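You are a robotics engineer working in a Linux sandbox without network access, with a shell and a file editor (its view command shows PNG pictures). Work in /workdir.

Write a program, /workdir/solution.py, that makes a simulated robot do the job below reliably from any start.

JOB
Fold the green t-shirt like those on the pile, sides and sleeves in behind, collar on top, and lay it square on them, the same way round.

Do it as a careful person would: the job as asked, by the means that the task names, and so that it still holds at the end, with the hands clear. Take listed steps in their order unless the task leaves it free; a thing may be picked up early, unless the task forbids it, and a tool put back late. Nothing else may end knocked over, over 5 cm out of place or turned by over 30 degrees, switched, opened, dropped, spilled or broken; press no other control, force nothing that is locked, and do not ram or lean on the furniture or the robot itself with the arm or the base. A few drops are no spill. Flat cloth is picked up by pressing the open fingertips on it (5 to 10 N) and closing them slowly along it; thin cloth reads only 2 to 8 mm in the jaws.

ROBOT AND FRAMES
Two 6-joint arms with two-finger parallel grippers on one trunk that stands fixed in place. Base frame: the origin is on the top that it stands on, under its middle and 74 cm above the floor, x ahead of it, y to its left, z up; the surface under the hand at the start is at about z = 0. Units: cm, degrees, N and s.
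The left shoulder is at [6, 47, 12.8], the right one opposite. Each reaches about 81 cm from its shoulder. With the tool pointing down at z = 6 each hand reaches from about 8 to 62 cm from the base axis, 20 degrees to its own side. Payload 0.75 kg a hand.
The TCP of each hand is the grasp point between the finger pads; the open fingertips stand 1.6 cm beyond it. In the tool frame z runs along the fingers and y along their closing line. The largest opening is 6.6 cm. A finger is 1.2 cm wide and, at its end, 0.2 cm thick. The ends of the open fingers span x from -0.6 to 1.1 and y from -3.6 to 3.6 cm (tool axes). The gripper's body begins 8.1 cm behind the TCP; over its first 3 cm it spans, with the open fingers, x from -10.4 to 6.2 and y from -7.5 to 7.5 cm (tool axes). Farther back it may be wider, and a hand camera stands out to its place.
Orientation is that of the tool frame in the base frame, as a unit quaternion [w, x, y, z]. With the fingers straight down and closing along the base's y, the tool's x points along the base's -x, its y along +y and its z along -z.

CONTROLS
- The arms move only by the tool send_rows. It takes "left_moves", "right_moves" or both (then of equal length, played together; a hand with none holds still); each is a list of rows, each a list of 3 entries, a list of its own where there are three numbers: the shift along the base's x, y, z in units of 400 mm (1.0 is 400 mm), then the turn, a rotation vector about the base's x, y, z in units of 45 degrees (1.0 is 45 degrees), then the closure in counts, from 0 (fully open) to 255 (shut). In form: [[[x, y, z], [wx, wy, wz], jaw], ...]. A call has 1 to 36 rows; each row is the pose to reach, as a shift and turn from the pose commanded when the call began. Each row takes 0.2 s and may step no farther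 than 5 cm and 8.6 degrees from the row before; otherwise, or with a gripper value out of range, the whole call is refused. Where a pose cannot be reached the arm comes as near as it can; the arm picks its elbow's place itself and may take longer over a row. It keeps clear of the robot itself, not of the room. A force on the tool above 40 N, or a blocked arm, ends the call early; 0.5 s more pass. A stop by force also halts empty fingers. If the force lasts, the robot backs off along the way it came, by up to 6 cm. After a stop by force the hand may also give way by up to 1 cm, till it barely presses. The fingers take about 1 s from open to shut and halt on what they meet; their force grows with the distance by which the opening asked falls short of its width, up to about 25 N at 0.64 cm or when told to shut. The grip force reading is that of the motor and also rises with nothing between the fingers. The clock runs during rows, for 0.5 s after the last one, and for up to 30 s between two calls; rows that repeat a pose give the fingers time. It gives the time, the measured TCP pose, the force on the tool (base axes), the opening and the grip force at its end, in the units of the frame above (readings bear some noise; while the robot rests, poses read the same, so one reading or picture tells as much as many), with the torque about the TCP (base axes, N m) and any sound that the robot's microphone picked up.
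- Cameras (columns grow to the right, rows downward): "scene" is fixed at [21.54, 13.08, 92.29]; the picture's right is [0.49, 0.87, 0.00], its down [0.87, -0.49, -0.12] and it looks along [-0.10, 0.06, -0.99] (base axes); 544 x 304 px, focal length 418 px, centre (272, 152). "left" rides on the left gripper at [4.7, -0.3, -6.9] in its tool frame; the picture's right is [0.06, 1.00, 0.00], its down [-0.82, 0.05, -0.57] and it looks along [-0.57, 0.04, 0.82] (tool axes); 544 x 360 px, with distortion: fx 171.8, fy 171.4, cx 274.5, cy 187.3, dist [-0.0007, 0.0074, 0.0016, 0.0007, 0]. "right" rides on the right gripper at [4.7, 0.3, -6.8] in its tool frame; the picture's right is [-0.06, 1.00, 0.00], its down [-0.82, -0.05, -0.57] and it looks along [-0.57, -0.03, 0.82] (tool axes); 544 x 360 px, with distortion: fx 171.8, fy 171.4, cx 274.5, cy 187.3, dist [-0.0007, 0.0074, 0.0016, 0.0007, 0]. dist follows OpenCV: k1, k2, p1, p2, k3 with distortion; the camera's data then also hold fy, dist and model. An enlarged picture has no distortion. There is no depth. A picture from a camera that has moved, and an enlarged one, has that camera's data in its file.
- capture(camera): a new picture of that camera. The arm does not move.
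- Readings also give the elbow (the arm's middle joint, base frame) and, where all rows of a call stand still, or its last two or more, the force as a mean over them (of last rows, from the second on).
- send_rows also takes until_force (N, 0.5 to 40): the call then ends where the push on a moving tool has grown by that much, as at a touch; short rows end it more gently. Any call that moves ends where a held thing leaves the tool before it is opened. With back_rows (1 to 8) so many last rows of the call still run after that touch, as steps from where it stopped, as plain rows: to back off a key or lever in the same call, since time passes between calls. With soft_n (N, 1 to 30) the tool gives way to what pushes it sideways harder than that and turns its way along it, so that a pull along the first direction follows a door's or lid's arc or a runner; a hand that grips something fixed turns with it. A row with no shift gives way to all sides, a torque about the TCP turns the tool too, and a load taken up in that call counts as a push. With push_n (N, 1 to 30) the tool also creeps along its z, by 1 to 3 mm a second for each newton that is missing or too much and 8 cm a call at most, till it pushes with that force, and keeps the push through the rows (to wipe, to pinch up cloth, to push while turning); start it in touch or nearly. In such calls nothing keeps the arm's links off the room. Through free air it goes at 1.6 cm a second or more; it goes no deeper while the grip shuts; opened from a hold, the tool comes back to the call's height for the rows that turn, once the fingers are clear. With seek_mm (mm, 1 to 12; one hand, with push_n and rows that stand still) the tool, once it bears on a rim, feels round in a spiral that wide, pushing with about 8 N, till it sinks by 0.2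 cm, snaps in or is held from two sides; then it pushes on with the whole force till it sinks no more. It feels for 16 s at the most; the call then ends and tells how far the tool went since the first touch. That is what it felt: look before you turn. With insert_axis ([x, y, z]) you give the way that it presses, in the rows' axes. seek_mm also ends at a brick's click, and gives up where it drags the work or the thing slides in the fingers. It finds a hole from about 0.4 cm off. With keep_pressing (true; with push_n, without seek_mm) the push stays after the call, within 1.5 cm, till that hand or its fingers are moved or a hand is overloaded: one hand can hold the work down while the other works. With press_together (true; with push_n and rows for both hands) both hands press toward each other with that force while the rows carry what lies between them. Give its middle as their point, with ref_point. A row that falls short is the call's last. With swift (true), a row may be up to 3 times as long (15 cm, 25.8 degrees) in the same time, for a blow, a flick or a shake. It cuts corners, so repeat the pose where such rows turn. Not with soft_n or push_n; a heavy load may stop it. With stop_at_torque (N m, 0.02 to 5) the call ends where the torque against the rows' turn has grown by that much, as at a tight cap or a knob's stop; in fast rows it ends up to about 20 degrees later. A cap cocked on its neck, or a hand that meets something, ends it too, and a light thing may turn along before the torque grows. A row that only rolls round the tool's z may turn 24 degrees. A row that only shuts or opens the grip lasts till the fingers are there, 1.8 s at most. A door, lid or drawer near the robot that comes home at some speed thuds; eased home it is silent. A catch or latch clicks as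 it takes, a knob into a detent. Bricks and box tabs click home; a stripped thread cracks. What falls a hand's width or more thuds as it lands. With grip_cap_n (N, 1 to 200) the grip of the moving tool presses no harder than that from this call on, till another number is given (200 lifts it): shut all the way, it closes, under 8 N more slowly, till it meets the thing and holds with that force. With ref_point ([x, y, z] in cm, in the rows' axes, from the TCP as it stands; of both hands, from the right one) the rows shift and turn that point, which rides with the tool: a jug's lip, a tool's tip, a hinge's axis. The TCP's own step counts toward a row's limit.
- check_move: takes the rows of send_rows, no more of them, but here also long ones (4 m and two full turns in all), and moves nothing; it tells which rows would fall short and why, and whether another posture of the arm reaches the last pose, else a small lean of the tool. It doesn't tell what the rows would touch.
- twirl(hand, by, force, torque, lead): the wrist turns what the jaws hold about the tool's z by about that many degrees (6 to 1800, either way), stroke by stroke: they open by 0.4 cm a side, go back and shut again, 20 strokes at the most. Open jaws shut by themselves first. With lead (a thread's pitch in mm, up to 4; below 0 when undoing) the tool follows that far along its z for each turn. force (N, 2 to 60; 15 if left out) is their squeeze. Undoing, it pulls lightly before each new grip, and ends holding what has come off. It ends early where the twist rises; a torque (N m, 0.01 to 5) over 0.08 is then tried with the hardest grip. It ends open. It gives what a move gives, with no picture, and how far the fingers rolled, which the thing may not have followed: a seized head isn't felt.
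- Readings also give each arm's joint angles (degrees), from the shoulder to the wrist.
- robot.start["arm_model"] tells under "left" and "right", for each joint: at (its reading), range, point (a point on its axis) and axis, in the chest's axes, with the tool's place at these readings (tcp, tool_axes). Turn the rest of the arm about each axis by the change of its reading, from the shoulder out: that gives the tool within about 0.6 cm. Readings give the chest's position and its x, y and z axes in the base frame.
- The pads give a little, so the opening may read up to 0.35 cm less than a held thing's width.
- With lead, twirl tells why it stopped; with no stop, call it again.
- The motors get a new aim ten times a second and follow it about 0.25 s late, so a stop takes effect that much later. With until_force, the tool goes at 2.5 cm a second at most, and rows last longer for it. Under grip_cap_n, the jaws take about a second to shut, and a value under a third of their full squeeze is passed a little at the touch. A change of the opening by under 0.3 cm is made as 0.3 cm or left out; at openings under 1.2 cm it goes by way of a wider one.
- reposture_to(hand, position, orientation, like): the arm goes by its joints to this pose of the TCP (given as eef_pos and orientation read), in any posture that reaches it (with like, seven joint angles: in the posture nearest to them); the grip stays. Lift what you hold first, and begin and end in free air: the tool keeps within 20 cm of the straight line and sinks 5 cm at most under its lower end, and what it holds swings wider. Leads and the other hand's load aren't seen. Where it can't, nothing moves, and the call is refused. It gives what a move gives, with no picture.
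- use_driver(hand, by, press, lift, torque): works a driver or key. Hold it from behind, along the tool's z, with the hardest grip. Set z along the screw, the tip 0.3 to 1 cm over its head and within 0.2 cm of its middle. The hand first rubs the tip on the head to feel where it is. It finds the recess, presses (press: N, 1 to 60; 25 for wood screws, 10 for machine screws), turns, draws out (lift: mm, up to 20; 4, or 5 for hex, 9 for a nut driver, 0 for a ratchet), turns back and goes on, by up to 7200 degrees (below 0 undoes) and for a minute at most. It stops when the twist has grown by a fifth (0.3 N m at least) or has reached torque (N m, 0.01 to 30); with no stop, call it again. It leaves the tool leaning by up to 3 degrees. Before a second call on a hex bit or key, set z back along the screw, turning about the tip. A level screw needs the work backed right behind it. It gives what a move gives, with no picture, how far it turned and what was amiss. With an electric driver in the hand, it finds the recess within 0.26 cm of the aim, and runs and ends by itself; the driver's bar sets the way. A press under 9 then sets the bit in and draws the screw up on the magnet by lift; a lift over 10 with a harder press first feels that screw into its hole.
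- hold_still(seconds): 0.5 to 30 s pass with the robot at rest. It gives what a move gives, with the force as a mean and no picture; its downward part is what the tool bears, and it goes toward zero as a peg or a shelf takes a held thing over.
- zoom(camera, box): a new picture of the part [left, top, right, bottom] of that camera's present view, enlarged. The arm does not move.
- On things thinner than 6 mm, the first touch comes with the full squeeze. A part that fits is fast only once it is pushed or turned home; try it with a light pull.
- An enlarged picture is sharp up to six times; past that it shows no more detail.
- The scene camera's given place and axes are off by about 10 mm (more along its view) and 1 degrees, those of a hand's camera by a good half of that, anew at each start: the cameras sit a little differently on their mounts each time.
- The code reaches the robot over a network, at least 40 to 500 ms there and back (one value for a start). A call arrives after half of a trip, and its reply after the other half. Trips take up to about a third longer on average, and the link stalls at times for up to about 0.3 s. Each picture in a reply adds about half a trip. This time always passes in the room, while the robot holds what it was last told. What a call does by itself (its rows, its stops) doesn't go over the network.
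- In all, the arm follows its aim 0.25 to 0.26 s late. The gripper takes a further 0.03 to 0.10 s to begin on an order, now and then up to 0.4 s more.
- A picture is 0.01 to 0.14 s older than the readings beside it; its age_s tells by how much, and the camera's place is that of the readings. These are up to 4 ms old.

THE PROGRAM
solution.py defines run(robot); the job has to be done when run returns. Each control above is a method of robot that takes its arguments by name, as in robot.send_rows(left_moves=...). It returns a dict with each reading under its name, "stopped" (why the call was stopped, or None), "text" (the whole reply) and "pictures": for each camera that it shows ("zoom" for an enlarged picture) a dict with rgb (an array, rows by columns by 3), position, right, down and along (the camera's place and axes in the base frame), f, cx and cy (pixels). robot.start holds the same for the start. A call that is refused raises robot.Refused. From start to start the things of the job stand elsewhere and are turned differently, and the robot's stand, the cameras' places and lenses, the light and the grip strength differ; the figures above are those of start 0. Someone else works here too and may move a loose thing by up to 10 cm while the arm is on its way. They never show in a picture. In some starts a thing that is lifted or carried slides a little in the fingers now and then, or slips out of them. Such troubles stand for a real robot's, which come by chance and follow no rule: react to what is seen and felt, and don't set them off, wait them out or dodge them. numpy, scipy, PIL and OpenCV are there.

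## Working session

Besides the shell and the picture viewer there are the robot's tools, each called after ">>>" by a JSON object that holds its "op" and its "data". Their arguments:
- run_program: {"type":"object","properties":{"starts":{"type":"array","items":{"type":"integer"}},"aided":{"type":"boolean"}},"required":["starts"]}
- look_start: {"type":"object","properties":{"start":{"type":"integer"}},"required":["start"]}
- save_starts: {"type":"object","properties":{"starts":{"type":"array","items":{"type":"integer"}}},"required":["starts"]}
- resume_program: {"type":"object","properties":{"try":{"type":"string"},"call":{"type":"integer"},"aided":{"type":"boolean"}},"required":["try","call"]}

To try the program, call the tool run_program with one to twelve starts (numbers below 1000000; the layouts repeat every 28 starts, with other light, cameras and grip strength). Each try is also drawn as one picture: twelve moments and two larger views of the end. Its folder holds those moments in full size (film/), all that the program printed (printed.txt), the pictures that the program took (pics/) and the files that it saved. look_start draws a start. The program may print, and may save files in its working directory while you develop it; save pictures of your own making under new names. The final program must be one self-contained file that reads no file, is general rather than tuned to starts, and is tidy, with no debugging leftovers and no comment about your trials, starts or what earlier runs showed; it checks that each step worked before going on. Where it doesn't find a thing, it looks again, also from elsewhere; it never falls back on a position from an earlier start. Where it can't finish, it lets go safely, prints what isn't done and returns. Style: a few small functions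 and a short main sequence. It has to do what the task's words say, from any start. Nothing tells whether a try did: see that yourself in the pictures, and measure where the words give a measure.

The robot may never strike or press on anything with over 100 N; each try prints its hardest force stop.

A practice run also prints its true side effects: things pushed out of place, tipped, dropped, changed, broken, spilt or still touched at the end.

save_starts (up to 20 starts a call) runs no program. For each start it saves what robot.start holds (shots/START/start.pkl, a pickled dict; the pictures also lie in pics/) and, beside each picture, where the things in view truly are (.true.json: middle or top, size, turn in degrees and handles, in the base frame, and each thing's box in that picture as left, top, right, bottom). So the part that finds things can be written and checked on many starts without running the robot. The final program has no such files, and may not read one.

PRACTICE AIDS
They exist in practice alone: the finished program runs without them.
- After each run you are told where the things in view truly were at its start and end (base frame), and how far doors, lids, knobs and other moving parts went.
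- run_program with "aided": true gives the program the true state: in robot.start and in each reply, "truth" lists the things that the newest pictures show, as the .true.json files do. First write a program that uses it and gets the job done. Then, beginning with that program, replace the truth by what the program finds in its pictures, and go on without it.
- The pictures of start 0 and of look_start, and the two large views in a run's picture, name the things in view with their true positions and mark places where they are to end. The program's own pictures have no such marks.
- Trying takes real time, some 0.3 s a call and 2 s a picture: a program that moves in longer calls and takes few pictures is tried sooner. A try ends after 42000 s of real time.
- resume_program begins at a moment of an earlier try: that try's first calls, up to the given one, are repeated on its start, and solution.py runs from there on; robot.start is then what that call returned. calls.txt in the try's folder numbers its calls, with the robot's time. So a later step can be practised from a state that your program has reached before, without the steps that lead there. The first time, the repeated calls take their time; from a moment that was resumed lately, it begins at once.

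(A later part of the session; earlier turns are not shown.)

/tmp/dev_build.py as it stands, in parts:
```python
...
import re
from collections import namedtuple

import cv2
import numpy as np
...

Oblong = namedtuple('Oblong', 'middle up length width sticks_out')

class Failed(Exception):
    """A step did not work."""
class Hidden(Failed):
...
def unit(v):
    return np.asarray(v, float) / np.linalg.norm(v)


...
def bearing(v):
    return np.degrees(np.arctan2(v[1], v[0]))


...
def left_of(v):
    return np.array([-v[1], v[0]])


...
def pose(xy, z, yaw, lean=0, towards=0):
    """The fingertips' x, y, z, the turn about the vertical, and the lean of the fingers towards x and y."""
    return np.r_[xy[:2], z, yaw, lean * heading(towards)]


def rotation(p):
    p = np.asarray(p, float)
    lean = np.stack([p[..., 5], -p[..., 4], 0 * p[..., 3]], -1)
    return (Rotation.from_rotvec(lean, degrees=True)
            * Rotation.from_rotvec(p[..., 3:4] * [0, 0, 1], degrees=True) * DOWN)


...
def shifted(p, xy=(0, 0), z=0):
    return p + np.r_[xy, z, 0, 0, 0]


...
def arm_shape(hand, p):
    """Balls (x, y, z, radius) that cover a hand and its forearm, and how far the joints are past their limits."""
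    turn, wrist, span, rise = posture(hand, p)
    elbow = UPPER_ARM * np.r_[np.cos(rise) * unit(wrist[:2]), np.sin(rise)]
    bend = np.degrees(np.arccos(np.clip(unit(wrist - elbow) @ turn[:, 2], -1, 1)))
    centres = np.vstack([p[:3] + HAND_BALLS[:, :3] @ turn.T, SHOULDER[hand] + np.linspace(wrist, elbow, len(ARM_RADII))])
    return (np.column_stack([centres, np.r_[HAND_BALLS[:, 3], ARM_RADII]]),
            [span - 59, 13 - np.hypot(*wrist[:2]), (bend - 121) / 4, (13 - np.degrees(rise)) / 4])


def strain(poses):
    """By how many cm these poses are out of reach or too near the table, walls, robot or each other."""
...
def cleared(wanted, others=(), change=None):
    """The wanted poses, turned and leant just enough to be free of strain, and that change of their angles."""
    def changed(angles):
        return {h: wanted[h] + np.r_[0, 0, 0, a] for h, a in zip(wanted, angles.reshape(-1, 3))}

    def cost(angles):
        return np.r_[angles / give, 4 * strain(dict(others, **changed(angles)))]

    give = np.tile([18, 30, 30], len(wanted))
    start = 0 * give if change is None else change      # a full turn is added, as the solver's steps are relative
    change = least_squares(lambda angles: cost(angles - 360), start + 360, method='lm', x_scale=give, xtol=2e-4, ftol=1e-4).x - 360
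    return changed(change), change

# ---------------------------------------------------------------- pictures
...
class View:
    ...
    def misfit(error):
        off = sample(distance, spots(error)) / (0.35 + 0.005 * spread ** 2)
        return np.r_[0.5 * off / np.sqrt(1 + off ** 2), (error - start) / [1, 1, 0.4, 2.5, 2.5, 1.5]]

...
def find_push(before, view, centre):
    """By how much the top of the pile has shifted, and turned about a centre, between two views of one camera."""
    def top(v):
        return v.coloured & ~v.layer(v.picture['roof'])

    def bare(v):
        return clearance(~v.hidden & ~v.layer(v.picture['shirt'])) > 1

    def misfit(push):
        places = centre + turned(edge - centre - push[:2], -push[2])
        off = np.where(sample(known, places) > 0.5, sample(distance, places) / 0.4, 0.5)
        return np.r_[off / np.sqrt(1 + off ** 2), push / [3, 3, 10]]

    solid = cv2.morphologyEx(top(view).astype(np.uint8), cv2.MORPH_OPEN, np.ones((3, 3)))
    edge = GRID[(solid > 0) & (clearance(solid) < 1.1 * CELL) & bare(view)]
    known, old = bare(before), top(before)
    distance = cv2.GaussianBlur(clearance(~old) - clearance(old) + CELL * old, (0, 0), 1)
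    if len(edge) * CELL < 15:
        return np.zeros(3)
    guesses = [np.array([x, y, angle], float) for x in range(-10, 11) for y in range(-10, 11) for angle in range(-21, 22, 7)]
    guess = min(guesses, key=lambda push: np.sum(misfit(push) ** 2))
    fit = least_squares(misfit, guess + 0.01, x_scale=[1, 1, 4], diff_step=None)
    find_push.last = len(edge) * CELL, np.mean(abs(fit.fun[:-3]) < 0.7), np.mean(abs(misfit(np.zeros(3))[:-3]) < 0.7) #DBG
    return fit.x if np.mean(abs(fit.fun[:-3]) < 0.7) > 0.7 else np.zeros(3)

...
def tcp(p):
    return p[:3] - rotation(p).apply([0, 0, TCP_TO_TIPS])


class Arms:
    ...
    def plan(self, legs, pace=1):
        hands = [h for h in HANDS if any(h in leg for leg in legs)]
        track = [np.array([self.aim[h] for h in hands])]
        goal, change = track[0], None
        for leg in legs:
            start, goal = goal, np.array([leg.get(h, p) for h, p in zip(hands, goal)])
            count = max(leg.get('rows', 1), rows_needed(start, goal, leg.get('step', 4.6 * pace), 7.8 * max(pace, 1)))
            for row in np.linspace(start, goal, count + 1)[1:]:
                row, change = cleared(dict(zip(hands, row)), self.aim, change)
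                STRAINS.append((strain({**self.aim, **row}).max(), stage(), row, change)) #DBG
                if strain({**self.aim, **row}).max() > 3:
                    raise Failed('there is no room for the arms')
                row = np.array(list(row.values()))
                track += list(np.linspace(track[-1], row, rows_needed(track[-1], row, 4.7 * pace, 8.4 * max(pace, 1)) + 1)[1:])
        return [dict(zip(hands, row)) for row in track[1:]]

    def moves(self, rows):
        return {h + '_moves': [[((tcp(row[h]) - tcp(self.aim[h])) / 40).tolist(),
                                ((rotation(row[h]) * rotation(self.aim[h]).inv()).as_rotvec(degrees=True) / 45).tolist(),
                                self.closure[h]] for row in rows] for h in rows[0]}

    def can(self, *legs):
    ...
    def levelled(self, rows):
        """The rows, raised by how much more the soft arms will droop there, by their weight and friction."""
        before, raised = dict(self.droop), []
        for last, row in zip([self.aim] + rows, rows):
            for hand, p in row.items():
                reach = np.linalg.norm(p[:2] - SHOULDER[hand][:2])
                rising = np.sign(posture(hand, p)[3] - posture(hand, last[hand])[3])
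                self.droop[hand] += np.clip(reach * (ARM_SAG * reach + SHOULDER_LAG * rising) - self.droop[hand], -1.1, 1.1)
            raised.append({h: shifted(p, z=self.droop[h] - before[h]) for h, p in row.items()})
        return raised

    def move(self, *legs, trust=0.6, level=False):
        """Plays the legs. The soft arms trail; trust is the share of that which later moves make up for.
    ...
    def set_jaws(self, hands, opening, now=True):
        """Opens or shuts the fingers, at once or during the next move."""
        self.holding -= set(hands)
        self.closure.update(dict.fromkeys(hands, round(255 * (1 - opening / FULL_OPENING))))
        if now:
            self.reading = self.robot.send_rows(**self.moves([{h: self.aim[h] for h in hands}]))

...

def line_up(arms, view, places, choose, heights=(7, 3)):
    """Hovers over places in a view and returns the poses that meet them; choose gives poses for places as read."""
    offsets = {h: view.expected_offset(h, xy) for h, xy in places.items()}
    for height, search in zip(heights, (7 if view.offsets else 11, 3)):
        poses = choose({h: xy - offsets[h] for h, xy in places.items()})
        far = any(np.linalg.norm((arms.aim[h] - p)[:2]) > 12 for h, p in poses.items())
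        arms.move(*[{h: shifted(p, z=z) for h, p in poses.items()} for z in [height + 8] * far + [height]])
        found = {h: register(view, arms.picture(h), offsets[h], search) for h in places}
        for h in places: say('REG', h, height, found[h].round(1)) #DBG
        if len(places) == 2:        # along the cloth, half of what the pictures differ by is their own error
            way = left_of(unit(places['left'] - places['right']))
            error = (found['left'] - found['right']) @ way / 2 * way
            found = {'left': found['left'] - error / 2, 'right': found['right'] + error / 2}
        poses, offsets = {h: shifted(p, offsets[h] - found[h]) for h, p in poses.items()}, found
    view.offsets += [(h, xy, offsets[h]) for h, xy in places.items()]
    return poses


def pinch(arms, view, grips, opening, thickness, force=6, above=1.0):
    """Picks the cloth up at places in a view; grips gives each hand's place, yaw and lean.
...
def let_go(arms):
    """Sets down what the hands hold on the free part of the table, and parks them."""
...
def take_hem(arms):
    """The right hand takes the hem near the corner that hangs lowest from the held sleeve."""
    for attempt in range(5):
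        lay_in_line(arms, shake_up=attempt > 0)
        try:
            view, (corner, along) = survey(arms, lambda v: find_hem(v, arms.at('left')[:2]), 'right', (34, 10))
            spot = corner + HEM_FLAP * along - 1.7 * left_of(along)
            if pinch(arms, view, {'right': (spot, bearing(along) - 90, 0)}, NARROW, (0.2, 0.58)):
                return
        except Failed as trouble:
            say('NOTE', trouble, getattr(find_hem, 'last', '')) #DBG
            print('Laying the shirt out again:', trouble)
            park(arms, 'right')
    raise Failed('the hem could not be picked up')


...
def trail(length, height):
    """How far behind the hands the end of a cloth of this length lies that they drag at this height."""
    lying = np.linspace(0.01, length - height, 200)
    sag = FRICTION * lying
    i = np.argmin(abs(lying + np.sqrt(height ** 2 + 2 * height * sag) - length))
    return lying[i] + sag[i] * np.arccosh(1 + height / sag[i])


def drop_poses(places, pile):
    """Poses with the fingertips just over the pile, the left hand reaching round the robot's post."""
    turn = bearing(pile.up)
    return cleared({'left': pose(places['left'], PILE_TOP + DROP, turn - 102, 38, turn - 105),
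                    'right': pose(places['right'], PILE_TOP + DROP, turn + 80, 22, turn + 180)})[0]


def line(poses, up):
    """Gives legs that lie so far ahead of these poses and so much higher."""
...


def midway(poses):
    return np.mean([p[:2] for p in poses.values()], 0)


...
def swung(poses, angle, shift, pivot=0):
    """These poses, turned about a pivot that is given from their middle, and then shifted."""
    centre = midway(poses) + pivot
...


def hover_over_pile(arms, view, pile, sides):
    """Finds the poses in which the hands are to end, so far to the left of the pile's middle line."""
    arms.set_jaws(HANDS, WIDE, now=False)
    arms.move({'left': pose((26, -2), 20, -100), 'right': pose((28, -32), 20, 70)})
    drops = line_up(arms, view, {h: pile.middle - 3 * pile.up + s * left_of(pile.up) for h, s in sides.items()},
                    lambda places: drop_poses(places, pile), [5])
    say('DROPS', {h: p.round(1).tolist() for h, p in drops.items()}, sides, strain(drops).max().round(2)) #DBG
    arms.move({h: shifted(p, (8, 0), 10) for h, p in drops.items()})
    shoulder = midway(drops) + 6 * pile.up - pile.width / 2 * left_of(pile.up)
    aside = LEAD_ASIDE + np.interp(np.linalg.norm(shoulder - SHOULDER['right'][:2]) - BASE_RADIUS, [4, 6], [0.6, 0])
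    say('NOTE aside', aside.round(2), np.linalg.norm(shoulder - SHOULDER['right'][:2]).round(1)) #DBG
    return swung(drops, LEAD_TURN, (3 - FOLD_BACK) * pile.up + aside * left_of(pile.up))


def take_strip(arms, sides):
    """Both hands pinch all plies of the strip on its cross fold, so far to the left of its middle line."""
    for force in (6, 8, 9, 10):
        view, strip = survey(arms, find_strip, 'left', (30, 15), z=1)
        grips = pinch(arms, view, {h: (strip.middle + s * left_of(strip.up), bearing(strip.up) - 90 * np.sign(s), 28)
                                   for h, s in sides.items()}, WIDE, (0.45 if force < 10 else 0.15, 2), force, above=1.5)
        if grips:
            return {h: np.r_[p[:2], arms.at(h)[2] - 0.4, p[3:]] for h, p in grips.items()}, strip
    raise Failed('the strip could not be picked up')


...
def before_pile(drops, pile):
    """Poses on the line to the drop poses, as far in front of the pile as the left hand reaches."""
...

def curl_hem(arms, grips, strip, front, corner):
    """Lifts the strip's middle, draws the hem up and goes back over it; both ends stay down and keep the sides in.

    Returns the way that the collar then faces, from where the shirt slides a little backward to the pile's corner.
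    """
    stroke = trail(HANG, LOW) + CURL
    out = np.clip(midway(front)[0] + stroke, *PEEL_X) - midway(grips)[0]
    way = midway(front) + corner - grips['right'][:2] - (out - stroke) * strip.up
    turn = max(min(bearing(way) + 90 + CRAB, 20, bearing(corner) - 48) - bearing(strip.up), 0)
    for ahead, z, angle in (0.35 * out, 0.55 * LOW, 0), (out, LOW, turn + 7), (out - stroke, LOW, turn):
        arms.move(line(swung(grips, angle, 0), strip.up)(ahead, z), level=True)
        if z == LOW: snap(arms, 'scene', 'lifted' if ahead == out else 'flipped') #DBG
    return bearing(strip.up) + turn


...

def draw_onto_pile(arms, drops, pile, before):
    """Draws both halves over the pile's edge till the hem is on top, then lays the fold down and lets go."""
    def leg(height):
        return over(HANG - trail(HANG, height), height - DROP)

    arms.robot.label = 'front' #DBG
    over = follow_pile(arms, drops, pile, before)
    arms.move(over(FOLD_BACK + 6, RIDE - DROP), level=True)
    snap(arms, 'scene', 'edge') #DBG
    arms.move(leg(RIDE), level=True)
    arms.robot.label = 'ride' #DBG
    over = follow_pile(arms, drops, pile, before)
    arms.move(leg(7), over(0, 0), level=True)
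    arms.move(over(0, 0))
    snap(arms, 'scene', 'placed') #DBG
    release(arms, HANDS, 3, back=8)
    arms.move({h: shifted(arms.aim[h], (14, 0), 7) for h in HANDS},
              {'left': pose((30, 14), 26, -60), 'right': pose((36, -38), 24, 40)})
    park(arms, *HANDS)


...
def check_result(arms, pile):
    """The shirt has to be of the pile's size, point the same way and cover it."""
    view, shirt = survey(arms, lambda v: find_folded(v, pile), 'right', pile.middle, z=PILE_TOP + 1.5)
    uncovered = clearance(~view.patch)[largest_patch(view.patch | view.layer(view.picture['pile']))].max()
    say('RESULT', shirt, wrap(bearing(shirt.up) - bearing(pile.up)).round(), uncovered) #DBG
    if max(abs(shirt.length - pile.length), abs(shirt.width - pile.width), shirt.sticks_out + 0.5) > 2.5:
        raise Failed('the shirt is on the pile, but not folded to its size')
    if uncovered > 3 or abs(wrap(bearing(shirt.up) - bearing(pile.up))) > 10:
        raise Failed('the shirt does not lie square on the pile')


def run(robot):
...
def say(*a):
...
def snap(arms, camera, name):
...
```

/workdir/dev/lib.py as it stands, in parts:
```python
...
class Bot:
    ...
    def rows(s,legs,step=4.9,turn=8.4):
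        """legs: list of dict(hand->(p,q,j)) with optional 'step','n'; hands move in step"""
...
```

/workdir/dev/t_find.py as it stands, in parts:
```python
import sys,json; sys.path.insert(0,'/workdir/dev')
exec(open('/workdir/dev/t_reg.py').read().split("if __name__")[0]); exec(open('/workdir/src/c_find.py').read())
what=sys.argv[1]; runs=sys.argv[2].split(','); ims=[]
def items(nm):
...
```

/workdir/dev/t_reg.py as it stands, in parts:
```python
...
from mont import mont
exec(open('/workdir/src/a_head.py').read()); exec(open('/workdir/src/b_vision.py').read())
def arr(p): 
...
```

```bash
cd /workdir; python3 - <<'EOF'
import re
def sub(f,a,b):
    s=open(f).read(); assert s.count(a)==1,(f,a,s.count(a)); open(f,'w').write(s.replace(a,b))
A,B,C,D,E=['src/'+n for n in ('a_head.py','b_vision.py','c_find.py','d_motion.py','e_steps.py')]
s=open(A).read()
i=s.index("HANDS = "); j=s.index("Oblong = ")
s=s[:i]+'''# the robot and its room (cm, degrees)
HANDS = ('left', 'right')
SHOULDER = {'left': np.array([6, 47, 12.8]), 'right': np.array([6, -47, 12.8])}
UPPER_ARM, FOREARM, HAND_LENGTH, TCP_TO_TIPS = 30.59, 30.0, 21.57, 1.6
ARM_SAG, SHOULDER_LAG = 4.7e-4, 0.017       # droop for the reach squared, and for the reach
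DOWN = Rotation.from_matrix(np.diag([-1., 1, -1]))
FINGERTIP = np.array([0.72, 0.12, 0])       # corner of a shut fingertip that its camera sees
FULL_OPENING = 6.6
HAND_BALLS = np.array([[0, -2, -6.5, 2.2], [0, 2, -6.5, 2.2], [0, -5, -11, 2.8], [0, 5, -11, 2.8], [0, 0, -11, 3],
                       [-8, 0, -11.6, 3], [-4, 0, -12, 2.2], [4.7, 0, -8.8, 2], [0, 0, -16, 3.4]])
ARM_RADII = np.array([3.8, 3.2, 3.2, 3.2, 3.2, 3.5, 4.5])     # from the wrist to the elbow
WALL_X, WALL_Y, POST_RADIUS, MARGIN = 56.5, -62.5, 1.5, 2.2
BASE_RADIUS, BASE_TOP, SHOULDER_RADIUS, SHOULDER_TOP = 9.5, 6.8, 4.8, 11
PARK = {'left': np.array([30, 52, 22, -50, 0, 0.]), 'right': np.array([40, -47, 18, 0, 0, 0.])}

# top views of the table
CELL = 0.25
ORIGIN = np.array([-18., -56.])
GRID = ORIGIN + CELL * np.dstack(np.mgrid[:320, :500])

# the shirt and its folds
PILE_TOP, FRICTION = 4.1, 0.6
SHIRT_LENGTH, PRINT_AT, FOLD_AT = 46.7, 16.85, 24.7     # from the collar to the hem, the print and the cross fold
NARROW, WIDE = 4.4, 5.5                     # openings that gather one ply of the shirt, and two
HEM_FLAP, SHOULDER_FLAP = 8.2, 5.2          # how far the side fold is from the hem's corner and from the neck
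DIAGONAL, SIDE = 47.0, 43.2                 # spans of the hands, from the hem to the sleeve and to the shoulder
WIDTH = {'left': 22.7, 'right': 19.8}       # cloth between the side folds, at the shoulders and the hem
SLEEVE_SPREAD = (14, 32)                    # where the sleeve is let go
STRIP_BEARING, STRIP_X, STRIP_Y = 6, 10.5, 4            # how and where the strip is laid down
ROUNDS = 2                                  # attempts at the strip

# the way onto the pile
INSET, SLACK = 2.3, 0.5                     # the strip is held so far from its edges, and so loosely
HANG = SHIRT_LENGTH - FOLD_AT - WIDE / 2    # from the fingertips to the hem
LOW, RIDE, DROP = 13.0, 11.5, 2.8           # their height over the table, over the pile, and where they let go
PEEL_X, LEFT_REACH = (43, 48.5), 77.5       # how far out the held strip goes
CURL, CRAB = 4.5, 18                        # the hands go so far back over the hem, and slide so much backward
FOLD_BACK = 10.6                            # they end this far behind the pile's middle
LEAD_ASIDE, LEAD_TURN, LEAD_SHARE = 0.35, 3.8, 0.05     # and so much to the left, as the shirt trails to the right

'''+s[j:]
open(A,'w').write(s)
sub(D,'''def line_up(arms, view, places, choose, heights=(7, 3)):
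    """Hovers over places in a view and returns the poses that meet them; choose gives poses for places as read."""
''','''def line_up(arms, view, places, choose, heights=(7, 3), doubt=0.5):
    """Hovers over places in a view and returns the poses that meet them; choose gives poses for places as read.

    Doubt is the share of what two hands' pictures differ by along the cloth that is taken for their own error.
    """
''')
sub(D,'''        if len(places) == 2:        # along the cloth, half of what the pictures differ by is their own error
            way = left_of(unit(places['left'] - places['right']))
            error = (found['left'] - found['right']) @ way / 2 * way
''','''        if len(places) == 2:
            way = left_of(unit(places['left'] - places['right']))
            error = doubt * ((found['left'] - found['right']) @ way) * way
''')
s=open(E).read()
i=s.index("def hover_over_pile"); j=s.index("def take_strip")
s=s[:i]+'''def off_the_base(pile, middle):
    """A small shift away from the right arm's base, where that is close to a pile with this middle."""
    axes, half = np.array([pile.up, left_of(pile.up)]), np.array([pile.length, pile.width]) / 2
    base = axes @ (SHOULDER['right'][:2] - middle)
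    away = (np.clip(base, -half, half) - base) @ axes
    return np.interp(np.linalg.norm(away) - BASE_RADIUS, [0, 3.5], [1.3, 0]) * unit(away)


def hover_over_pile(arms, view, pile, sides):
    """Finds the poses in which the hands are to end, so far to the left of the pile's middle line."""
    across = left_of(pile.up)
    places = {h: pile.middle - 3 * pile.up + s * across for h, s in sides.items()}
    arms.set_jaws(HANDS, WIDE, now=False)
    arms.move({'left': pose((26, -2), 20, -100), 'right': pose((28, -32), 20, 70)})
    drops = line_up(arms, view, places, lambda read: drop_poses(read, pile), [5], doubt=0.3)
    say('DROPS', {h: p.round(1).tolist() for h, p in drops.items()}, sides, strain(drops).max().round(2)) #DBG
    arms.move({h: shifted(p, (8, 0), 10) for h, p in drops.items()})
    shift = off_the_base(pile, pile.middle + drops['right'][:2] - places['right']) + LEAD_ASIDE * across
    say('NOTE shift', (shift @ pile.up).round(2), (shift @ across).round(2)) #DBG
    return swung(drops, LEAD_TURN + LEAD_SHARE * bearing(pile.up), shift + (3 - FOLD_BACK) * pile.up)


'''+s[j:]
i=s.index("def curl_hem"); j=s.index("def draw_onto_pile")
s=s[:i]+'''def curl_hem(arms, grips, strip, goal, limit):
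    """Lifts the strip's middle, draws the hem up and goes back over it; both ends stay down and keep the sides in.

    Returns the way that the collar then faces: up to a limit, so that the shirt slides a little backward to its goal.
    """
    stroke = trail(HANG, LOW) + CURL
    out = np.clip(goal[0] + stroke, *PEEL_X) - midway(grips)[0]
    way = goal - midway(grips) - (out - stroke) * strip.up
    turn = max(min(bearing(way) + 90 + CRAB, limit) - bearing(strip.up), 0)
    for ahead, z, angle in (0.35 * out, 0.55 * LOW, 0), (out, LOW, turn + 7), (out - stroke, LOW, turn):
        arms.move(line(swung(grips, angle, 0), strip.up)(ahead, z), level=True)
        if z == LOW: snap(arms, 'scene', 'lifted' if ahead == out else 'flipped') #DBG
    return bearing(strip.up) + turn


def slide_to_pile(arms, grips, strip, drops, pile):
    """Slides the shirt sideways on its curled hem, and turns it round the pile's corner."""
    front, corner = before_pile(drops, pile), pile.width / 2 * left_of(pile.up)
    facing = curl_hem(arms, grips, strip, midway(front), min(20, bearing(pile.up) + 42))
    say('NOTE facing', np.round(facing), bearing(pile.up).round()) #DBG
    arms.move(swung(front, max(facing - bearing(pile.up), 0), 0, corner), level=True)
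    snap(arms, 'scene', 'slid') #DBG
    arms.move(front, level=True)


'''+s[j:]
open(E,'w').write(s)
EOF
./build.sh dev /tmp/dev_build.py; ./build.sh final /tmp/final.py; awk 'length>120{print FILENAME": "FNR": "length}' /tmp/final.py; sed -n 1,200p dev/dry.py | head -90
```

```text
1083 /tmp/dev_build.py
997 /tmp/final.py
/tmp/final.py: 132: 121
/tmp/final.py: 165: 131
/tmp/final.py: 486: 125
/tmp/final.py: 532: 127
/tmp/final.py: 537: 121
/tmp/final.py: 552: 124
/tmp/final.py: 872: 121
"""Dry run of the dev build against a kinematic stand-in: dry.py starts [overrides] ; pictures come from run 017."""
import sys,os,pickle,glob,json,time; sys.path.insert(0,'/workdir/dev')
import lib, numpy as np
from mock import Mock
os.makedirs('/tmp/dry',exist_ok=True); os.chdir('/tmp/dry'); os.system('rm -rf /tmp/dry/*')
def arr(p): return {k:(np.array(v,float) if k in('position','right','down','along') else v) for k,v in p.items()}
def stack():
    f=sys._getframe(); names=[]; thing=None
    while f: names.append(f.f_code.co_name); thing=thing or f.f_locals.get('thing'); f=f.f_back
    return names,thing
class M(Mock):
    def __init__(s,i,rec):
        super().__init__(i%28); s.rec=rec; s.w={h:6.6 for h in lib.HANDS}; s.i=i; s.rows=0; s.calls=0
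    def reply(s,**k):
        o=super().reply(**k); o['stopped']=None
        for h in lib.HANDS: o[h+'_gripper_width']=s.w[h]
        return o
    def send_rows(s,**k):
        for h in lib.HANDS:
            if k.get(h+'_moves'): s.w[h]=max(0.65 if 'take_strip' in stack()[0] else 0.4,6.6*(1-k[h+'_moves'][-1][2]/255))
        s.rows+=len(k.get('left_moves') or k['right_moves']); s.calls+=1
        json.dumps(k); return super().send_rows(**k)
    def check_move(s,**k): json.dumps(k); return s.reply()
    def capture(s,camera):
        s.t+=.4; names,thing=stack(); p=s.start['pictures'][camera]
        for fn,nm in(('take_hem','takehem.survey'),('take_shoulder','takeshoulder.survey'),('lay',"takehem.survey")):
            if camera=='scene' and fn in names: p=pickle.load(open(sorted(glob.glob(f'/workdir/runs/{s.rec}/*_{nm}_scene.pkl'))[-1],'rb'))['pic']
        return s.reply(pictures={camera:arr(p)})
for i in map(int,sys.argv[1].split(',')):
    G={'__name__':'sol'}; exec(open('/tmp/dev_build.py').read(),G)
    G['mount_error']=lambda *a:np.zeros(3)
    G['register']=lambda view,picture,expected,search:np.zeros(2)
    G['View'].require=lambda *a:None
    _fs=G['fold_sides']; last={}
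    def fs(arms,cells):
        _fs(arms,cells); up=G['heading'](G['STRIP_BEARING']); ac=G['left_of'](up); clear=(cells@ac+np.where(cells[:,0]<G['STRIP_X']+6,6.5,3)).max()
        c=np.array([G['STRIP_X'],max(G['STRIP_Y'],(clear-G['STRIP_X']*ac[0])/ac[1])]); last['s']=G['Oblong'](c+20.5*up+10.5*ac,up,47,21,0)
    G['fold_sides']=fs; G['find_strip']=lambda v:last['s']
    if len(sys.argv)>2: G['VARIANTS']={i:eval(sys.argv[2])}
    t=time.process_time(); os.makedirs(f'/tmp/dry/start{i}',exist_ok=True); os.chdir(f'/tmp/dry/start{i}')
    m=M(i,'017_start2'); G['run'](m); print(i,'sim time',round(m.t),'rows',m.rows,'calls',m.calls,'cpu',round(time.process_time()-t,1)); sys.stdout.flush(); os.system('grep -E "^(DROPS|FAILED|NOTE)" log.txt')
    W={}
    for v,st,row,ch in G['STRAINS']:
        if v>W.get(st,[0.5])[0]: W[st]=(round(v,1),{h[0]:p.round().astype(int).tolist() for h,p in row.items()})
    for st in W: print('    ',st,*W[st])
```

```bash
cd /workdir; python3 - <<'EOF'
def sub(f,a,b):
    s=open(f).read(); assert s.count(a)==1,(f,a,s.count(a)); open(f,'w').write(s.replace(a,b))
A,B,C,D,E=['src/'+n for n in ('a_head.py','b_vision.py','c_find.py','d_motion.py','e_steps.py')]
sub(A,"from collections import namedtuple\n","from collections import namedtuple\nfrom contextlib import suppress\n")
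sub(A,"""    centres = np.vstack([p[:3] + HAND_BALLS[:, :3] @ turn.T, SHOULDER[hand] + np.linspace(wrist, elbow, len(ARM_RADII))])
""","""    forearm = SHOULDER[hand] + np.linspace(wrist, elbow, len(ARM_RADII))
    centres = np.vstack([p[:3] + HAND_BALLS[:, :3] @ turn.T, forearm])
""")
sub(A,"""    change = least_squares(lambda angles: cost(angles - 360), start + 360, method='lm', x_scale=give, xtol=2e-4, ftol=1e-4).x - 360
    return changed(change), change
""","""    fit = least_squares(lambda a: cost(a - 360), start + 360, method='lm', x_scale=give, xtol=2e-4, ftol=1e-4)
    return changed(fit.x - 360), fit.x - 360

""")
sub(C,"""    guesses = [np.array([x, y, angle], float) for x in range(-10, 11) for y in range(-10, 11) for angle in range(-21, 22, 7)]
    guess = min(guesses, key=lambda push: np.sum(misfit(push) ** 2))
    fit = least_squares(misfit, guess + 0.01, x_scale=[1, 1, 4], diff_step=None)
""","""    guess = min(np.mgrid[-10:11, -10:11, -21:22:7].reshape(3, -1).T, key=lambda push: np.sum(misfit(push) ** 2))
    fit = least_squares(misfit, guess + 0.01, x_scale=[1, 1, 4])
""")
sub(D,"""        goal, change = track[0], None
""","""        goal, change, fast = track[0], None, max(pace, 1)
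""")
sub(D,"leg.get('step', 4.6 * pace), 7.8 * max(pace, 1)))","leg.get('step', 4.6 * pace), 7.8 * fast))")
sub(D,"4.7 * pace, 8.4 * max(pace, 1)) + 1)[1:])","4.7 * pace, 8.4 * fast) + 1)[1:])")
sub(D,"""        return {h + '_moves': [[((tcp(row[h]) - tcp(self.aim[h])) / 40).tolist(),
                                ((rotation(row[h]) * rotation(self.aim[h]).inv()).as_rotvec(degrees=True) / 45).tolist(),
                                self.closure[h]] for row in rows] for h in rows[0]}
""","""        def entry(hand, p):
            shift, turn = tcp(p) - tcp(self.aim[hand]), rotation(p) * rotation(self.aim[hand]).inv()
            return [(shift / 40).tolist(), (turn.as_rotvec(degrees=True) / 45).tolist(), self.closure[hand]]

        return {h + '_moves': [entry(h, row[h]) for row in rows] for h in rows[0]}
""")
sub(D,"""                self.droop[hand] += np.clip(reach * (ARM_SAG * reach + SHOULDER_LAG * rising) - self.droop[hand], -1.1, 1.1)
""","""                droop = reach * (ARM_SAG * reach + SHOULDER_LAG * rising)
                self.droop[hand] += np.clip(droop - self.droop[hand], -1.1, 1.1)
""")
sub(E,"""        grips = pinch(arms, view, {h: (strip.middle + s * left_of(strip.up), bearing(strip.up) - 90 * np.sign(s), 28)
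                                   for h, s in sides.items()}, WIDE, (0.45 if force < 10 else 0.15, 2), force, above=1.5)
""","""        wanted = {h: (strip.middle + s * left_of(strip.up), bearing(strip.up) - 90 * np.sign(s), 28)
                  for h, s in sides.items()}
        grips = pinch(arms, view, wanted, WIDE, (0.45 if force < 10 else 0.15, 2), force, above=1.5)
""")
sub(E,"""        raise Failed('the shirt does not lie square on the pile')
""","""        raise Failed('the shirt does not lie square on the pile')
    print(f'The shirt lies on the pile, folded to {shirt.length:.1f} by {shirt.width:.1f} cm.')
""")
sub(E,"""    except Failed as trouble:
        say('FAILED', trouble); snap(arms, 'scene', 'failed') #DBG
        print('Not done:', trouble)
        let_go(arms)
""","""    except (Failed, robot.Refused) as trouble:
        say('FAILED', trouble); snap(arms, 'scene', 'failed') #DBG
        print('Not done:', trouble)
        with suppress(Failed, robot.Refused):
            let_go(arms)
        arms.set_jaws(HANDS, FULL_OPENING)
""")
EOF
./build.sh dev /tmp/dev_build.py; ./build.sh final /tmp/final.py; awk 'length>120{print FILENAME": "FNR": "length}' /tmp/final.py; python3 -m pyflakes /tmp/final.py 2>&1 | head; grep -n "Refused" dev/mock.py | head -3; cd dev; time python3 dry.py 0,1,5,7,14,24,25,22,10,21 2>&1 | grep -v DROPS | cut -c1-200
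```

```text
1092 /tmp/dev_build.py
1006 /tmp/final.py
python3.13: No module named pyflakes
5:    class Refused(Exception): pass
Not done: the print on the shirt does not show
0 sim time 139 rows 433 calls 56 cpu 6.8
NOTE span 37.3
NOTE shift 0.0 0.35
NOTE facing 16.0 -15.0
NOTE push [-0. -0.  0.]
NOTE push [-0. -0.  0.]
FAILED the print on the shirt does not show
Not done: the print on the shirt does not show
1 sim time 138 rows 435 calls 54 cpu 7.0
NOTE span 37.3
NOTE shift 0.0 1.3
NOTE facing 7.0 16.0
NOTE push [-0.  0. -0.]
NOTE push [-0.  0. -0.]
FAILED the print on the shirt does not show
Not done: the print on the shirt does not show
5 sim time 137 rows 426 calls 55 cpu 7.9
NOTE span 37.3
NOTE shift 0.55 0.55
NOTE facing 18.0 30.0
NOTE push [-0.  0. -0.]
NOTE push [-0.  0. -0.]
FAILED the print on the shirt does not show
Not done: the print on the shirt does not show
7 sim time 142 rows 438 calls 58 cpu 7.1
NOTE span 37.3
NOTE shift 0.0 0.35
NOTE facing 17.0 -25.0
NOTE push [-0.  0.  0.]
NOTE push [-0.  0.  0.]
FAILED the print on the shirt does not show
Not done: the print on the shirt does not show
14 sim time 141 rows 435 calls 58 cpu 6.9
NOTE span 37.3
NOTE shift -0.0 0.35
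NOTE facing 13.0 -29.0
NOTE push [-0. -0. -0.]
NOTE push [-0. -0. -0.]
FAILED the print on the shirt does not show
Not done: the print on the shirt does not show
24 sim time 137 rows 427 calls 54 cpu 6.7
NOTE span 37.3
NOTE shift 0.87 1.32
NOTE facing 18.0 18.0
NOTE push [-0.  0. -0.]
NOTE push [-0.  0. -0.]
FAILED the print on the shirt does not show
Not done: the print on the shirt does not show
25 sim time 143 rows 456 calls 54 cpu 7.0
NOTE span 37.3
NOTE shift -0.0 0.53
NOTE facing 6.0 -4.0
NOTE push [-0.  0.  0.]
NOTE push [-0.  0.  0.]
FAILED the print on the shirt does not show
Not done: the print on the shirt does not show
22 sim time 142 rows 450 calls 55 cpu 7.0
NOTE span 37.3
NOTE shift -0.0 0.7
NOTE facing 7.0 1.0
NOTE push [-0.  0. -0.]
NOTE push [-0.  0. -0.]
FAILED the print on the shirt does not show
Not done: the print on the shirt does not show
10 sim time 139 rows 431 calls 56 cpu 7.0
NOTE span 37.3
NOTE shift 0.0 0.35
NOTE facing 20.0 -6.0
NOTE push [0. 0. 0.]
NOTE push [0. 0. 0.]
FAILED the print on the shirt does not show
Not done: the print on the shirt does not show
21 sim time 140 rows 433 calls 57 cpu 7.1
NOTE span 37.3
NOTE shift -0.0 0.35
NOTE facing 20.0 -13.0
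NOTE push [-0. -0.  0.]
NOTE push [-0. -0.  0.]
FAILED the print on the shirt does not show
real	1m11.380s
user	1m10.874s
sys	0m1.028s
```

```bash
cd /workdir; sed -i 's/BASE_RADIUS, \[0, 3.5\], \[1.3, 0\])/BASE_RADIUS, [0, 1.5, 4], [1.2, 0.5, 0])/' src/e_steps.py; grep -n "1.5, 4\]" src/e_steps.py; ./build.sh dev /tmp/dev_build.py; ./build.sh final; cp -r src src_023; cp solution.py src_023/final.py; grep -n "say(\|snap(\|STRAINS\|\.last\|label" solution.py; cd dev; python3 dry.py 24 | head -4
```

```text
141:    return np.interp(np.linalg.norm(away) - BASE_RADIUS, [0, 1.5, 4], [1.2, 0.5, 0]) * unit(away)
1092 /tmp/dev_build.py
1006 solution.py
211:        count, labels = cv2.connectedComponents(
215:        rows, columns = np.nonzero(labels == np.bincount(labels[-12:].ravel(), minlength=count)[1:].argmax() + 1)
Not done: the print on the shirt does not show
24 sim time 137 rows 428 calls 54 cpu 7.1
NOTE span 37.3
DROPS {'left': [12.3, -18.1, 6.9, -83.8, 2.1, -37.9], 'right': [16.4, -30.3, 6.9, 98.2, -20.9, -6.9]} {'left': 8.2, 'right': np.float64(-4.699999999999999)} 0.0
```

```bash
cd /workdir; cp /tmp/dev_build.py /tmp/keep.py; (cat solution.py; echo "STRAINS=[]") > /tmp/dev_build.py; cd dev; python3 dry.py 24,14 2>&1 | head; cp /tmp/keep.py /tmp/dev_build.py
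```

```text
Not done: the print on the shirt does not show
24 sim time 133 rows 428 calls 54 cpu 9.5
grep: log.txt: No such file or directory
Not done: the print on the shirt does not show
14 sim time 138 rows 435 calls 58 cpu 7.5
grep: log.txt: No such file or directory
```

>>> {"op": "run_program", "data": {"starts": [294,305,304,285,282,289,292,293,296,298,287,283]}}

```text
start 294: the program ran to its end; ended at 154 s after 91 calls; force stops 0; side effects: none; picture: runs/023_start294/film.png
truly, at the start (base frame, cm): green t-shirt middle [23.1, 14.1, 2.6], its own corners (two of the hem, then the upper outer ends) [[23.2, 8.2, 0.6], [19.8, 12.4, 0.2], [26.6, 13.8, 0.1], [9.5, 19.4, 0.7]], the middle of its top edge [21.0, 19.3, 0.2], 20% lying open; folded yellow t-shirt middle [21.9, -15.9, 3.1], turned -119.0 degrees; folded red t-shirt middle [22.4, -16.6, 1.0], turned -122.0 degrees
truly, at the end (base frame, cm): green t-shirt middle [20.9, -15.5, 5.3], its own corners (two of the hem, then the upper outer ends) [[30.5, -16.7, 5.2], [25.6, -22.4, 5.0], [28.6, -15.7, 5.7], [23.4, -21.6, 5.1]], the middle of its top edge [33.1, -20.8, 4.0], 31% lying open; folded yellow t-shirt middle [21.9, -15.9, 3.1], turned -119.0 degrees; folded red t-shirt middle [22.4, -16.6, 1.0], turned -122.0 degrees
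The shirt lies on the pile, folded to 25.2 by 21.0 cm.

start 305: the program ran to its end; ended at 170 s after 125 calls; force stops 0; side effects: none; picture: runs/023_start305/film.png
truly, at the start (base frame, cm): green t-shirt middle [13.8, 14.1, 2.6], its own corners (two of the hem, then the upper outer ends) [[17.2, 9.3, 0.6], [12.1, 10.8, 0.2], [16.8, 15.8, 0.1], [-0.4, 10.8, 0.7]], the middle of its top edge [9.1, 17.2, 0.2], 21% lying open
truly, at the end (base frame, cm): green t-shirt middle [-0.7, -22.7, 5.4], its own corners (two of the hem, then the upper outer ends) [[10.4, -19.6, 4.7], [7.9, -26.2, 5.5], [3.1, -19.0, 5.6], [2.2, -28.4, 6.0]], the middle of its top edge [11.7, -21.9, 4.3], 28% lying open; folded yellow t-shirt middle [1.6, -23.4, 3.1], turned -95.0 degrees; folded red t-shirt middle [2.5, -24.7, 1.0], turned -97.0 degrees
The shirt lies on the pile, folded to 24.0 by 21.0 cm.

start 304: the program ran to its end; ended at 171 s after 88 calls; force stops 0; side effects: none; picture: runs/023_start304/film.png
truly, at the start (base frame, cm): green t-shirt middle [22.4, 10.1, 2.6], its own corners (two of the hem, then the upper outer ends) [[24.1, 4.3, 0.6], [19.7, 7.5, 0.2], [25.9, 10.7, 0.1], [7.9, 11.6, 0.7]], the middle of its top edge [19.1, 14.5, 0.2], 21% lying open; folded yellow t-shirt middle [17.1, -24.4, 3.1], turned -73.0 degrees; folded red t-shirt middle [18.4, -24.2, 1.0], turned -76.0 degrees
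truly, at the end (base frame, cm): green t-shirt middle [16.0, -24.6, 5.2], its own corners (two of the hem, then the upper outer ends) [[23.5, -16.8, 4.9], [24.8, -23.8, 5.3], [19.8, -19.6, 5.2], [21.3, -29.6, 5.1]], the middle of its top edge [29.1, -21.5, 4.0], 29% lying open; folded yellow t-shirt middle [17.1, -24.4, 3.1], turned -73.0 degrees; folded red t-shirt middle [18.4, -24.2, 1.0], turned -76.0 degrees
The shirt lies on the pile, folded to 25.6 by 20.6 cm.

start 285: the program ran to its end; ended at 149 s after 88 calls; force stops 0; side effects: none; picture: runs/023_start285/film.png
truly, at the start (base frame, cm): green t-shirt middle [22.3, 19.6, 2.6], its own corners (two of the hem, then the upper outer ends) [[24.4, 14.0, 0.6], [19.8, 16.9, 0.2], [25.7, 20.5, 0.1], [7.7, 20.0, 0.7]], the middle of its top edge [18.6, 23.8, 0.2], 20% lying open; folded yellow t-shirt middle [17.0, -21.8, 3.1], turned -61.0 degrees; folded red t-shirt middle [18.3, -21.9, 1.0], turned -63.0 degrees
truly, at the end (base frame, cm): green t-shirt middle [15.8, -22.8, 5.3], its own corners (two of the hem, then the upper outer ends) [[21.9, -14.4, 4.6], [26.7, -24.0, 4.6], [18.5, -17.5, 5.9], [22.7, -24.8, 4.7]], the middle of its top edge [27.3, -17.1, 4.3], 30% lying open; folded yellow t-shirt middle [17.0, -21.6, 3.1], turned -64.0 degrees; folded red t-shirt middle [18.3, -21.7, 1.0], turned -66.0 degrees
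The shirt lies on the pile, folded to 25.7 by 21.4 cm.

start 282: the program ran to its end; ended at 151 s after 88 calls; force stops 0; side effects: none; picture: runs/023_start282/film.png
truly, at the start (base frame, cm): green t-shirt middle [15.2, 17.7, 2.6], its own corners (two of the hem, then the upper outer ends) [[17.6, 12.2, 0.6], [12.8, 14.8, 0.2], [18.5, 18.7, 0.1], [0.6, 17.4, 0.7]], the middle of its top edge [11.3, 21.6, 0.2], 20% lying open; folded yellow t-shirt middle [13.8, -23.0, 3.1], turned -80.0 degrees; folded red t-shirt middle [15.1, -22.9, 1.0], turned -83.0 degrees
truly, at the end (base frame, cm): green t-shirt middle [12.3, -22.8, 5.4], its own corners (two of the hem, then the upper outer ends) [[19.9, -16.3, 5.1], [20.3, -23.9, 5.4], [16.6, -17.1, 5.5], [19.2, -24.9, 5.9]], the middle of its top edge [25.1, -20.6, 4.3], 29% lying open; folded yellow t-shirt middle [13.7, -23.0, 3.1], turned -80.0 degrees; folded red t-shirt middle [15.1, -22.9, 1.0], turned -83.0 degrees
The shirt lies on the pile, folded to 24.7 by 20.6 cm.

start 289: the program ran to its end; ended at 207 s after 112 calls; force stops 0; side effects: none; picture: runs/023_start289/film.png
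truly, at the start (base frame, cm): green t-shirt middle [15.3, 11.5, 2.6], its own corners (two of the hem, then the upper outer ends) [[15.1, 5.5, 0.6], [12.0, 9.9, 0.2], [18.8, 11.0, 0.1], [2.0, 17.4, 0.7]], the middle of its top edge [13.5, 16.7, 0.2], 21% lying open; folded yellow t-shirt middle [11.1, -21.7, 3.1], turned -109.0 degrees; folded red t-shirt middle [11.7, -22.7, 1.0], turned -112.0 degrees
truly, at the end (base frame, cm): green t-shirt middle [10.6, -20.6, 5.3], its own corners (two of the hem, then the upper outer ends) [[18.1, -22.1, 4.9], [16.3, -29.9, 4.6], [16.4, -19.2, 5.8], [15.7, -27.1, 4.8]], the middle of its top edge [24.3, -23.1, 3.2], 30% lying open; folded yellow t-shirt middle [11.0, -21.7, 3.1], turned -109.0 degrees; folded red t-shirt middle [11.7, -22.7, 1.0], turned -112.0 degrees
Laying the shirt out again: the hem does not lie flat
The shirt lies on the pile, folded to 25.8 by 20.8 cm.

start 292: the program ran to its end; ended at 163 s after 88 calls; force stops 0; side effects: none; picture: runs/023_start292/film.png
truly, at the start (base frame, cm): green t-shirt middle [20.7, 11.2, 2.6], its own corners (two of the hem, then the upper outer ends) [[25.1, 7.0, 0.6], [19.7, 7.6, 0.2], [23.4, 13.4, 0.1], [7.4, 5.1, 0.7]], the middle of its top edge [15.6, 13.3, 0.2], 20% lying open; folded yellow t-shirt middle [20.1, -22.4, 3.1], turned -73.0 degrees; folded red t-shirt middle [21.5, -22.1, 1.0], turned -75.0 degrees
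truly, at the end (base frame, cm): green t-shirt middle [19.7, -22.4, 5.4], its own corners (two of the hem, then the upper outer ends) [[27.8, -13.9, 5.0], [28.9, -21.8, 6.2], [22.9, -16.9, 5.8], [26.0, -25.9, 6.4]], the middle of its top edge [31.5, -19.1, 4.1], 29% lying open; folded yellow t-shirt middle [20.1, -22.4, 3.1], turned -73.0 degrees; folded red t-shirt middle [21.5, -22.1, 1.0], turned -75.0 degrees
The shirt lies on the pile, folded to 24.8 by 21.1 cm.

start 293: the program ran to its end; ended at 149 s after 88 calls; force stops 0; side effects: none; picture: runs/023_start293/film.png
truly, at the start (base frame, cm): green t-shirt middle [17.0, 16.8, 2.6], its own corners (two of the hem, then the upper outer ends) [[20.4, 11.9, 0.6], [15.2, 13.5, 0.2], [20.1, 18.5, 0.1], [2.7, 13.7, 0.7]], the middle of its top edge [12.4, 20.0, 0.2], 20% lying open; folded yellow t-shirt middle [11.4, -22.2, 3.1], turned -80.0 degrees; folded red t-shirt middle [12.8, -22.0, 1.0], turned -82.0 degrees
truly, at the end (base frame, cm): green t-shirt middle [10.5, -22.1, 5.4], its own corners (two of the hem, then the upper outer ends) [[20.3, -16.6, 4.9], [20.8, -24.2, 5.9], [15.0, -17.2, 5.5], [16.4, -25.8, 5.4]], the middle of its top edge [22.1, -18.3, 4.3], 28% lying open; folded yellow t-shirt middle [11.4, -22.2, 3.1], turned -80.0 degrees; folded red t-shirt middle [12.8, -22.0, 1.0], turned -82.0 degrees
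The shirt lies on the pile, folded to 24.4 by 20.9 cm.

start 296: the program ran to its end; ended at 153 s after 107 calls; force stops 0; side effects: none; picture: runs/023_start296/film.png
truly, at the start (base frame, cm): green t-shirt middle [12.6, 16.6, 2.6], its own corners (two of the hem, then the upper outer ends) [[16.5, 12.0, 0.6], [11.2, 13.1, 0.2], [15.5, 18.5, 0.1], [-1.3, 12.1, 0.7]], the middle of its top edge [7.8, 19.3, 0.2], 20% lying open; folded yellow t-shirt middle [13.0, -20.8, 3.1], turned -100.0 degrees; folded red t-shirt middle [13.9, -22.4, 1.0], turned -102.0 degrees
truly, at the end (base frame, cm): green t-shirt middle [12.7, -19.3, 5.5], its own corners (two of the hem, then the upper outer ends) [[19.8, -21.0, 4.8], [19.9, -20.6, 4.5], [18.8, -16.2, 5.7], [17.6, -24.9, 5.0]], the middle of its top edge [27.0, -21.6, 2.8], 30% lying open; folded yellow t-shirt middle [13.0, -20.8, 3.1], turned -100.0 degrees; folded red t-shirt middle [13.9, -22.4, 1.0], turned -102.0 degrees
The shirt lies on the pile, folded to 25.9 by 20.3 cm.

start 298: the program ran to its end; ended at 195 s after 138 calls; force stops 0; side effects: none; picture: runs/023_start298/film.png
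truly, at the start (base frame, cm): green t-shirt middle [19.1, 13.0, 2.6], its own corners (two of the hem, then the upper outer ends) [[20.3, 7.2, 0.6], [16.2, 10.6, 0.2], [22.5, 13.4, 0.1], [4.7, 15.5, 0.7]], the middle of its top edge [16.0, 17.7, 0.2], 21% lying open; folded yellow t-shirt middle [10.4, -21.6, 3.1], turned -84.0 degrees; folded red t-shirt middle [11.8, -21.9, 1.0], turned -87.0 degrees
truly, at the end (base frame, cm): green t-shirt middle [8.3, -21.8, 5.4], its own corners (two of the hem, then the upper outer ends) [[16.9, -18.0, 4.8], [16.3, -22.6, 5.5], [12.9, -18.1, 5.5], [13.9, -25.8, 6.1]], the middle of its top edge [21.1, -19.7, 4.3], 29% lying open; folded yellow t-shirt middle [10.3, -21.6, 3.1], turned -84.0 degrees; folded red t-shirt middle [11.8, -21.9, 1.0], turned -87.0 degrees
The shirt lies on the pile, folded to 24.9 by 20.4 cm.

start 287: the program ran to its end; ended at 150 s after 92 calls; force stops 0; side effects: none; picture: runs/023_start287/film.png
truly, at the start (base frame, cm): green t-shirt middle [21.0, 11.6, 2.6], its own corners (two of the hem, then the upper outer ends) [[20.9, 5.6, 0.6], [17.7, 9.9, 0.2], [24.5, 11.2, 0.1], [7.6, 17.4, 0.7]], the middle of its top edge [19.1, 16.8, 0.2], 20% lying open; folded yellow t-shirt middle [14.2, -24.4, 3.1], turned -115.0 degrees; folded red t-shirt middle [14.7, -25.0, 1.0], turned -118.0 degrees
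truly, at the end (base frame, cm): green t-shirt middle [12.4, -23.8, 5.5], its own corners (two of the hem, then the upper outer ends) [[21.6, -27.0, 5.2], [19.9, -30.0, 4.6], [18.7, -22.5, 5.4], [12.8, -29.6, 5.1]], the middle of its top edge [24.5, -29.3, 4.3], 29% lying open; folded yellow t-shirt middle [14.2, -24.4, 3.1], turned -115.0 degrees; folded red t-shirt middle [14.7, -25.0, 1.0], turned -118.0 degrees
The shirt lies on the pile, folded to 25.3 by 20.3 cm.

start 283: the program ran to its end; ended at 160 s after 89 calls; force stops 0; side effects: none; picture: runs/023_start283/film.png
truly, at the start (base frame, cm): green t-shirt middle [20.1, 19.0, 2.6], its own corners (two of the hem, then the upper outer ends) [[23.3, 13.9, 0.6], [18.2, 15.8, 0.2], [23.3, 20.5, 0.1], [5.7, 16.5, 0.7]], the middle of its top edge [15.7, 22.3, 0.2], 20% lying open; folded yellow t-shirt middle [13.9, -25.1, 3.1], turned -90.0 degrees; folded red t-shirt middle [14.8, -26.0, 1.0], turned -93.0 degrees
truly, at the end (base frame, cm): green t-shirt middle [11.9, -24.3, 5.5], its own corners (two of the hem, then the upper outer ends) [[21.5, -22.4, 5.5], [20.3, -25.5, 6.4], [17.0, -20.3, 5.7], [18.4, -28.3, 6.2]], the middle of its top edge [23.2, -24.1, 4.3], 27% lying open; folded yellow t-shirt middle [13.9, -25.1, 3.1], turned -90.0 degrees; folded red t-shirt middle [14.8, -26.0, 1.0], turned -93.0 degrees
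The shirt lies on the pile, folded to 24.1 by 20.9 cm.
```

```bash
cd /workdir; ls runs/023_start294 runs/023_start294/film; ls runs/023_start294/pics | tail -8; cat runs/023_start294/printed.txt; ls runs/023_start294/pics/*scene*.json | tail -1 | xargs cat | head -c 600; tail -3 runs/023_start294/calls.txt
```

```text
runs/023_start294:
calls.txt
film
film.png
pics
printed.txt
solution.py

runs/023_start294/film:
00_0s.png
01_10s.png
02_30s.png
03_44s.png
04_57s.png
05_82s.png
06_90s.png
07_101s.png
08_115s.png
09_129s.png
10_146s.png
11_154s.png
079_right.json
079_right.png
096_scene.json
096_scene.png
100_scene.json
100_scene.png
110_scene.json
110_scene.png
The shirt lies on the pile, folded to 25.2 by 21.0 cm.
{"position": [2.24, 14.94, 112.8], "right": [-0.2899, -0.9571, 0.0], "down": [-0.9224, 0.2794, -0.2667], "along": [0.2553, -0.0773, -0.9638], "f": 417.6, "cx": 272.0, "cy": 152.0, "age_s": 0.044}89 150.6 s send_rows
90 154.2 s send_rows
91 154.3 s capture
```

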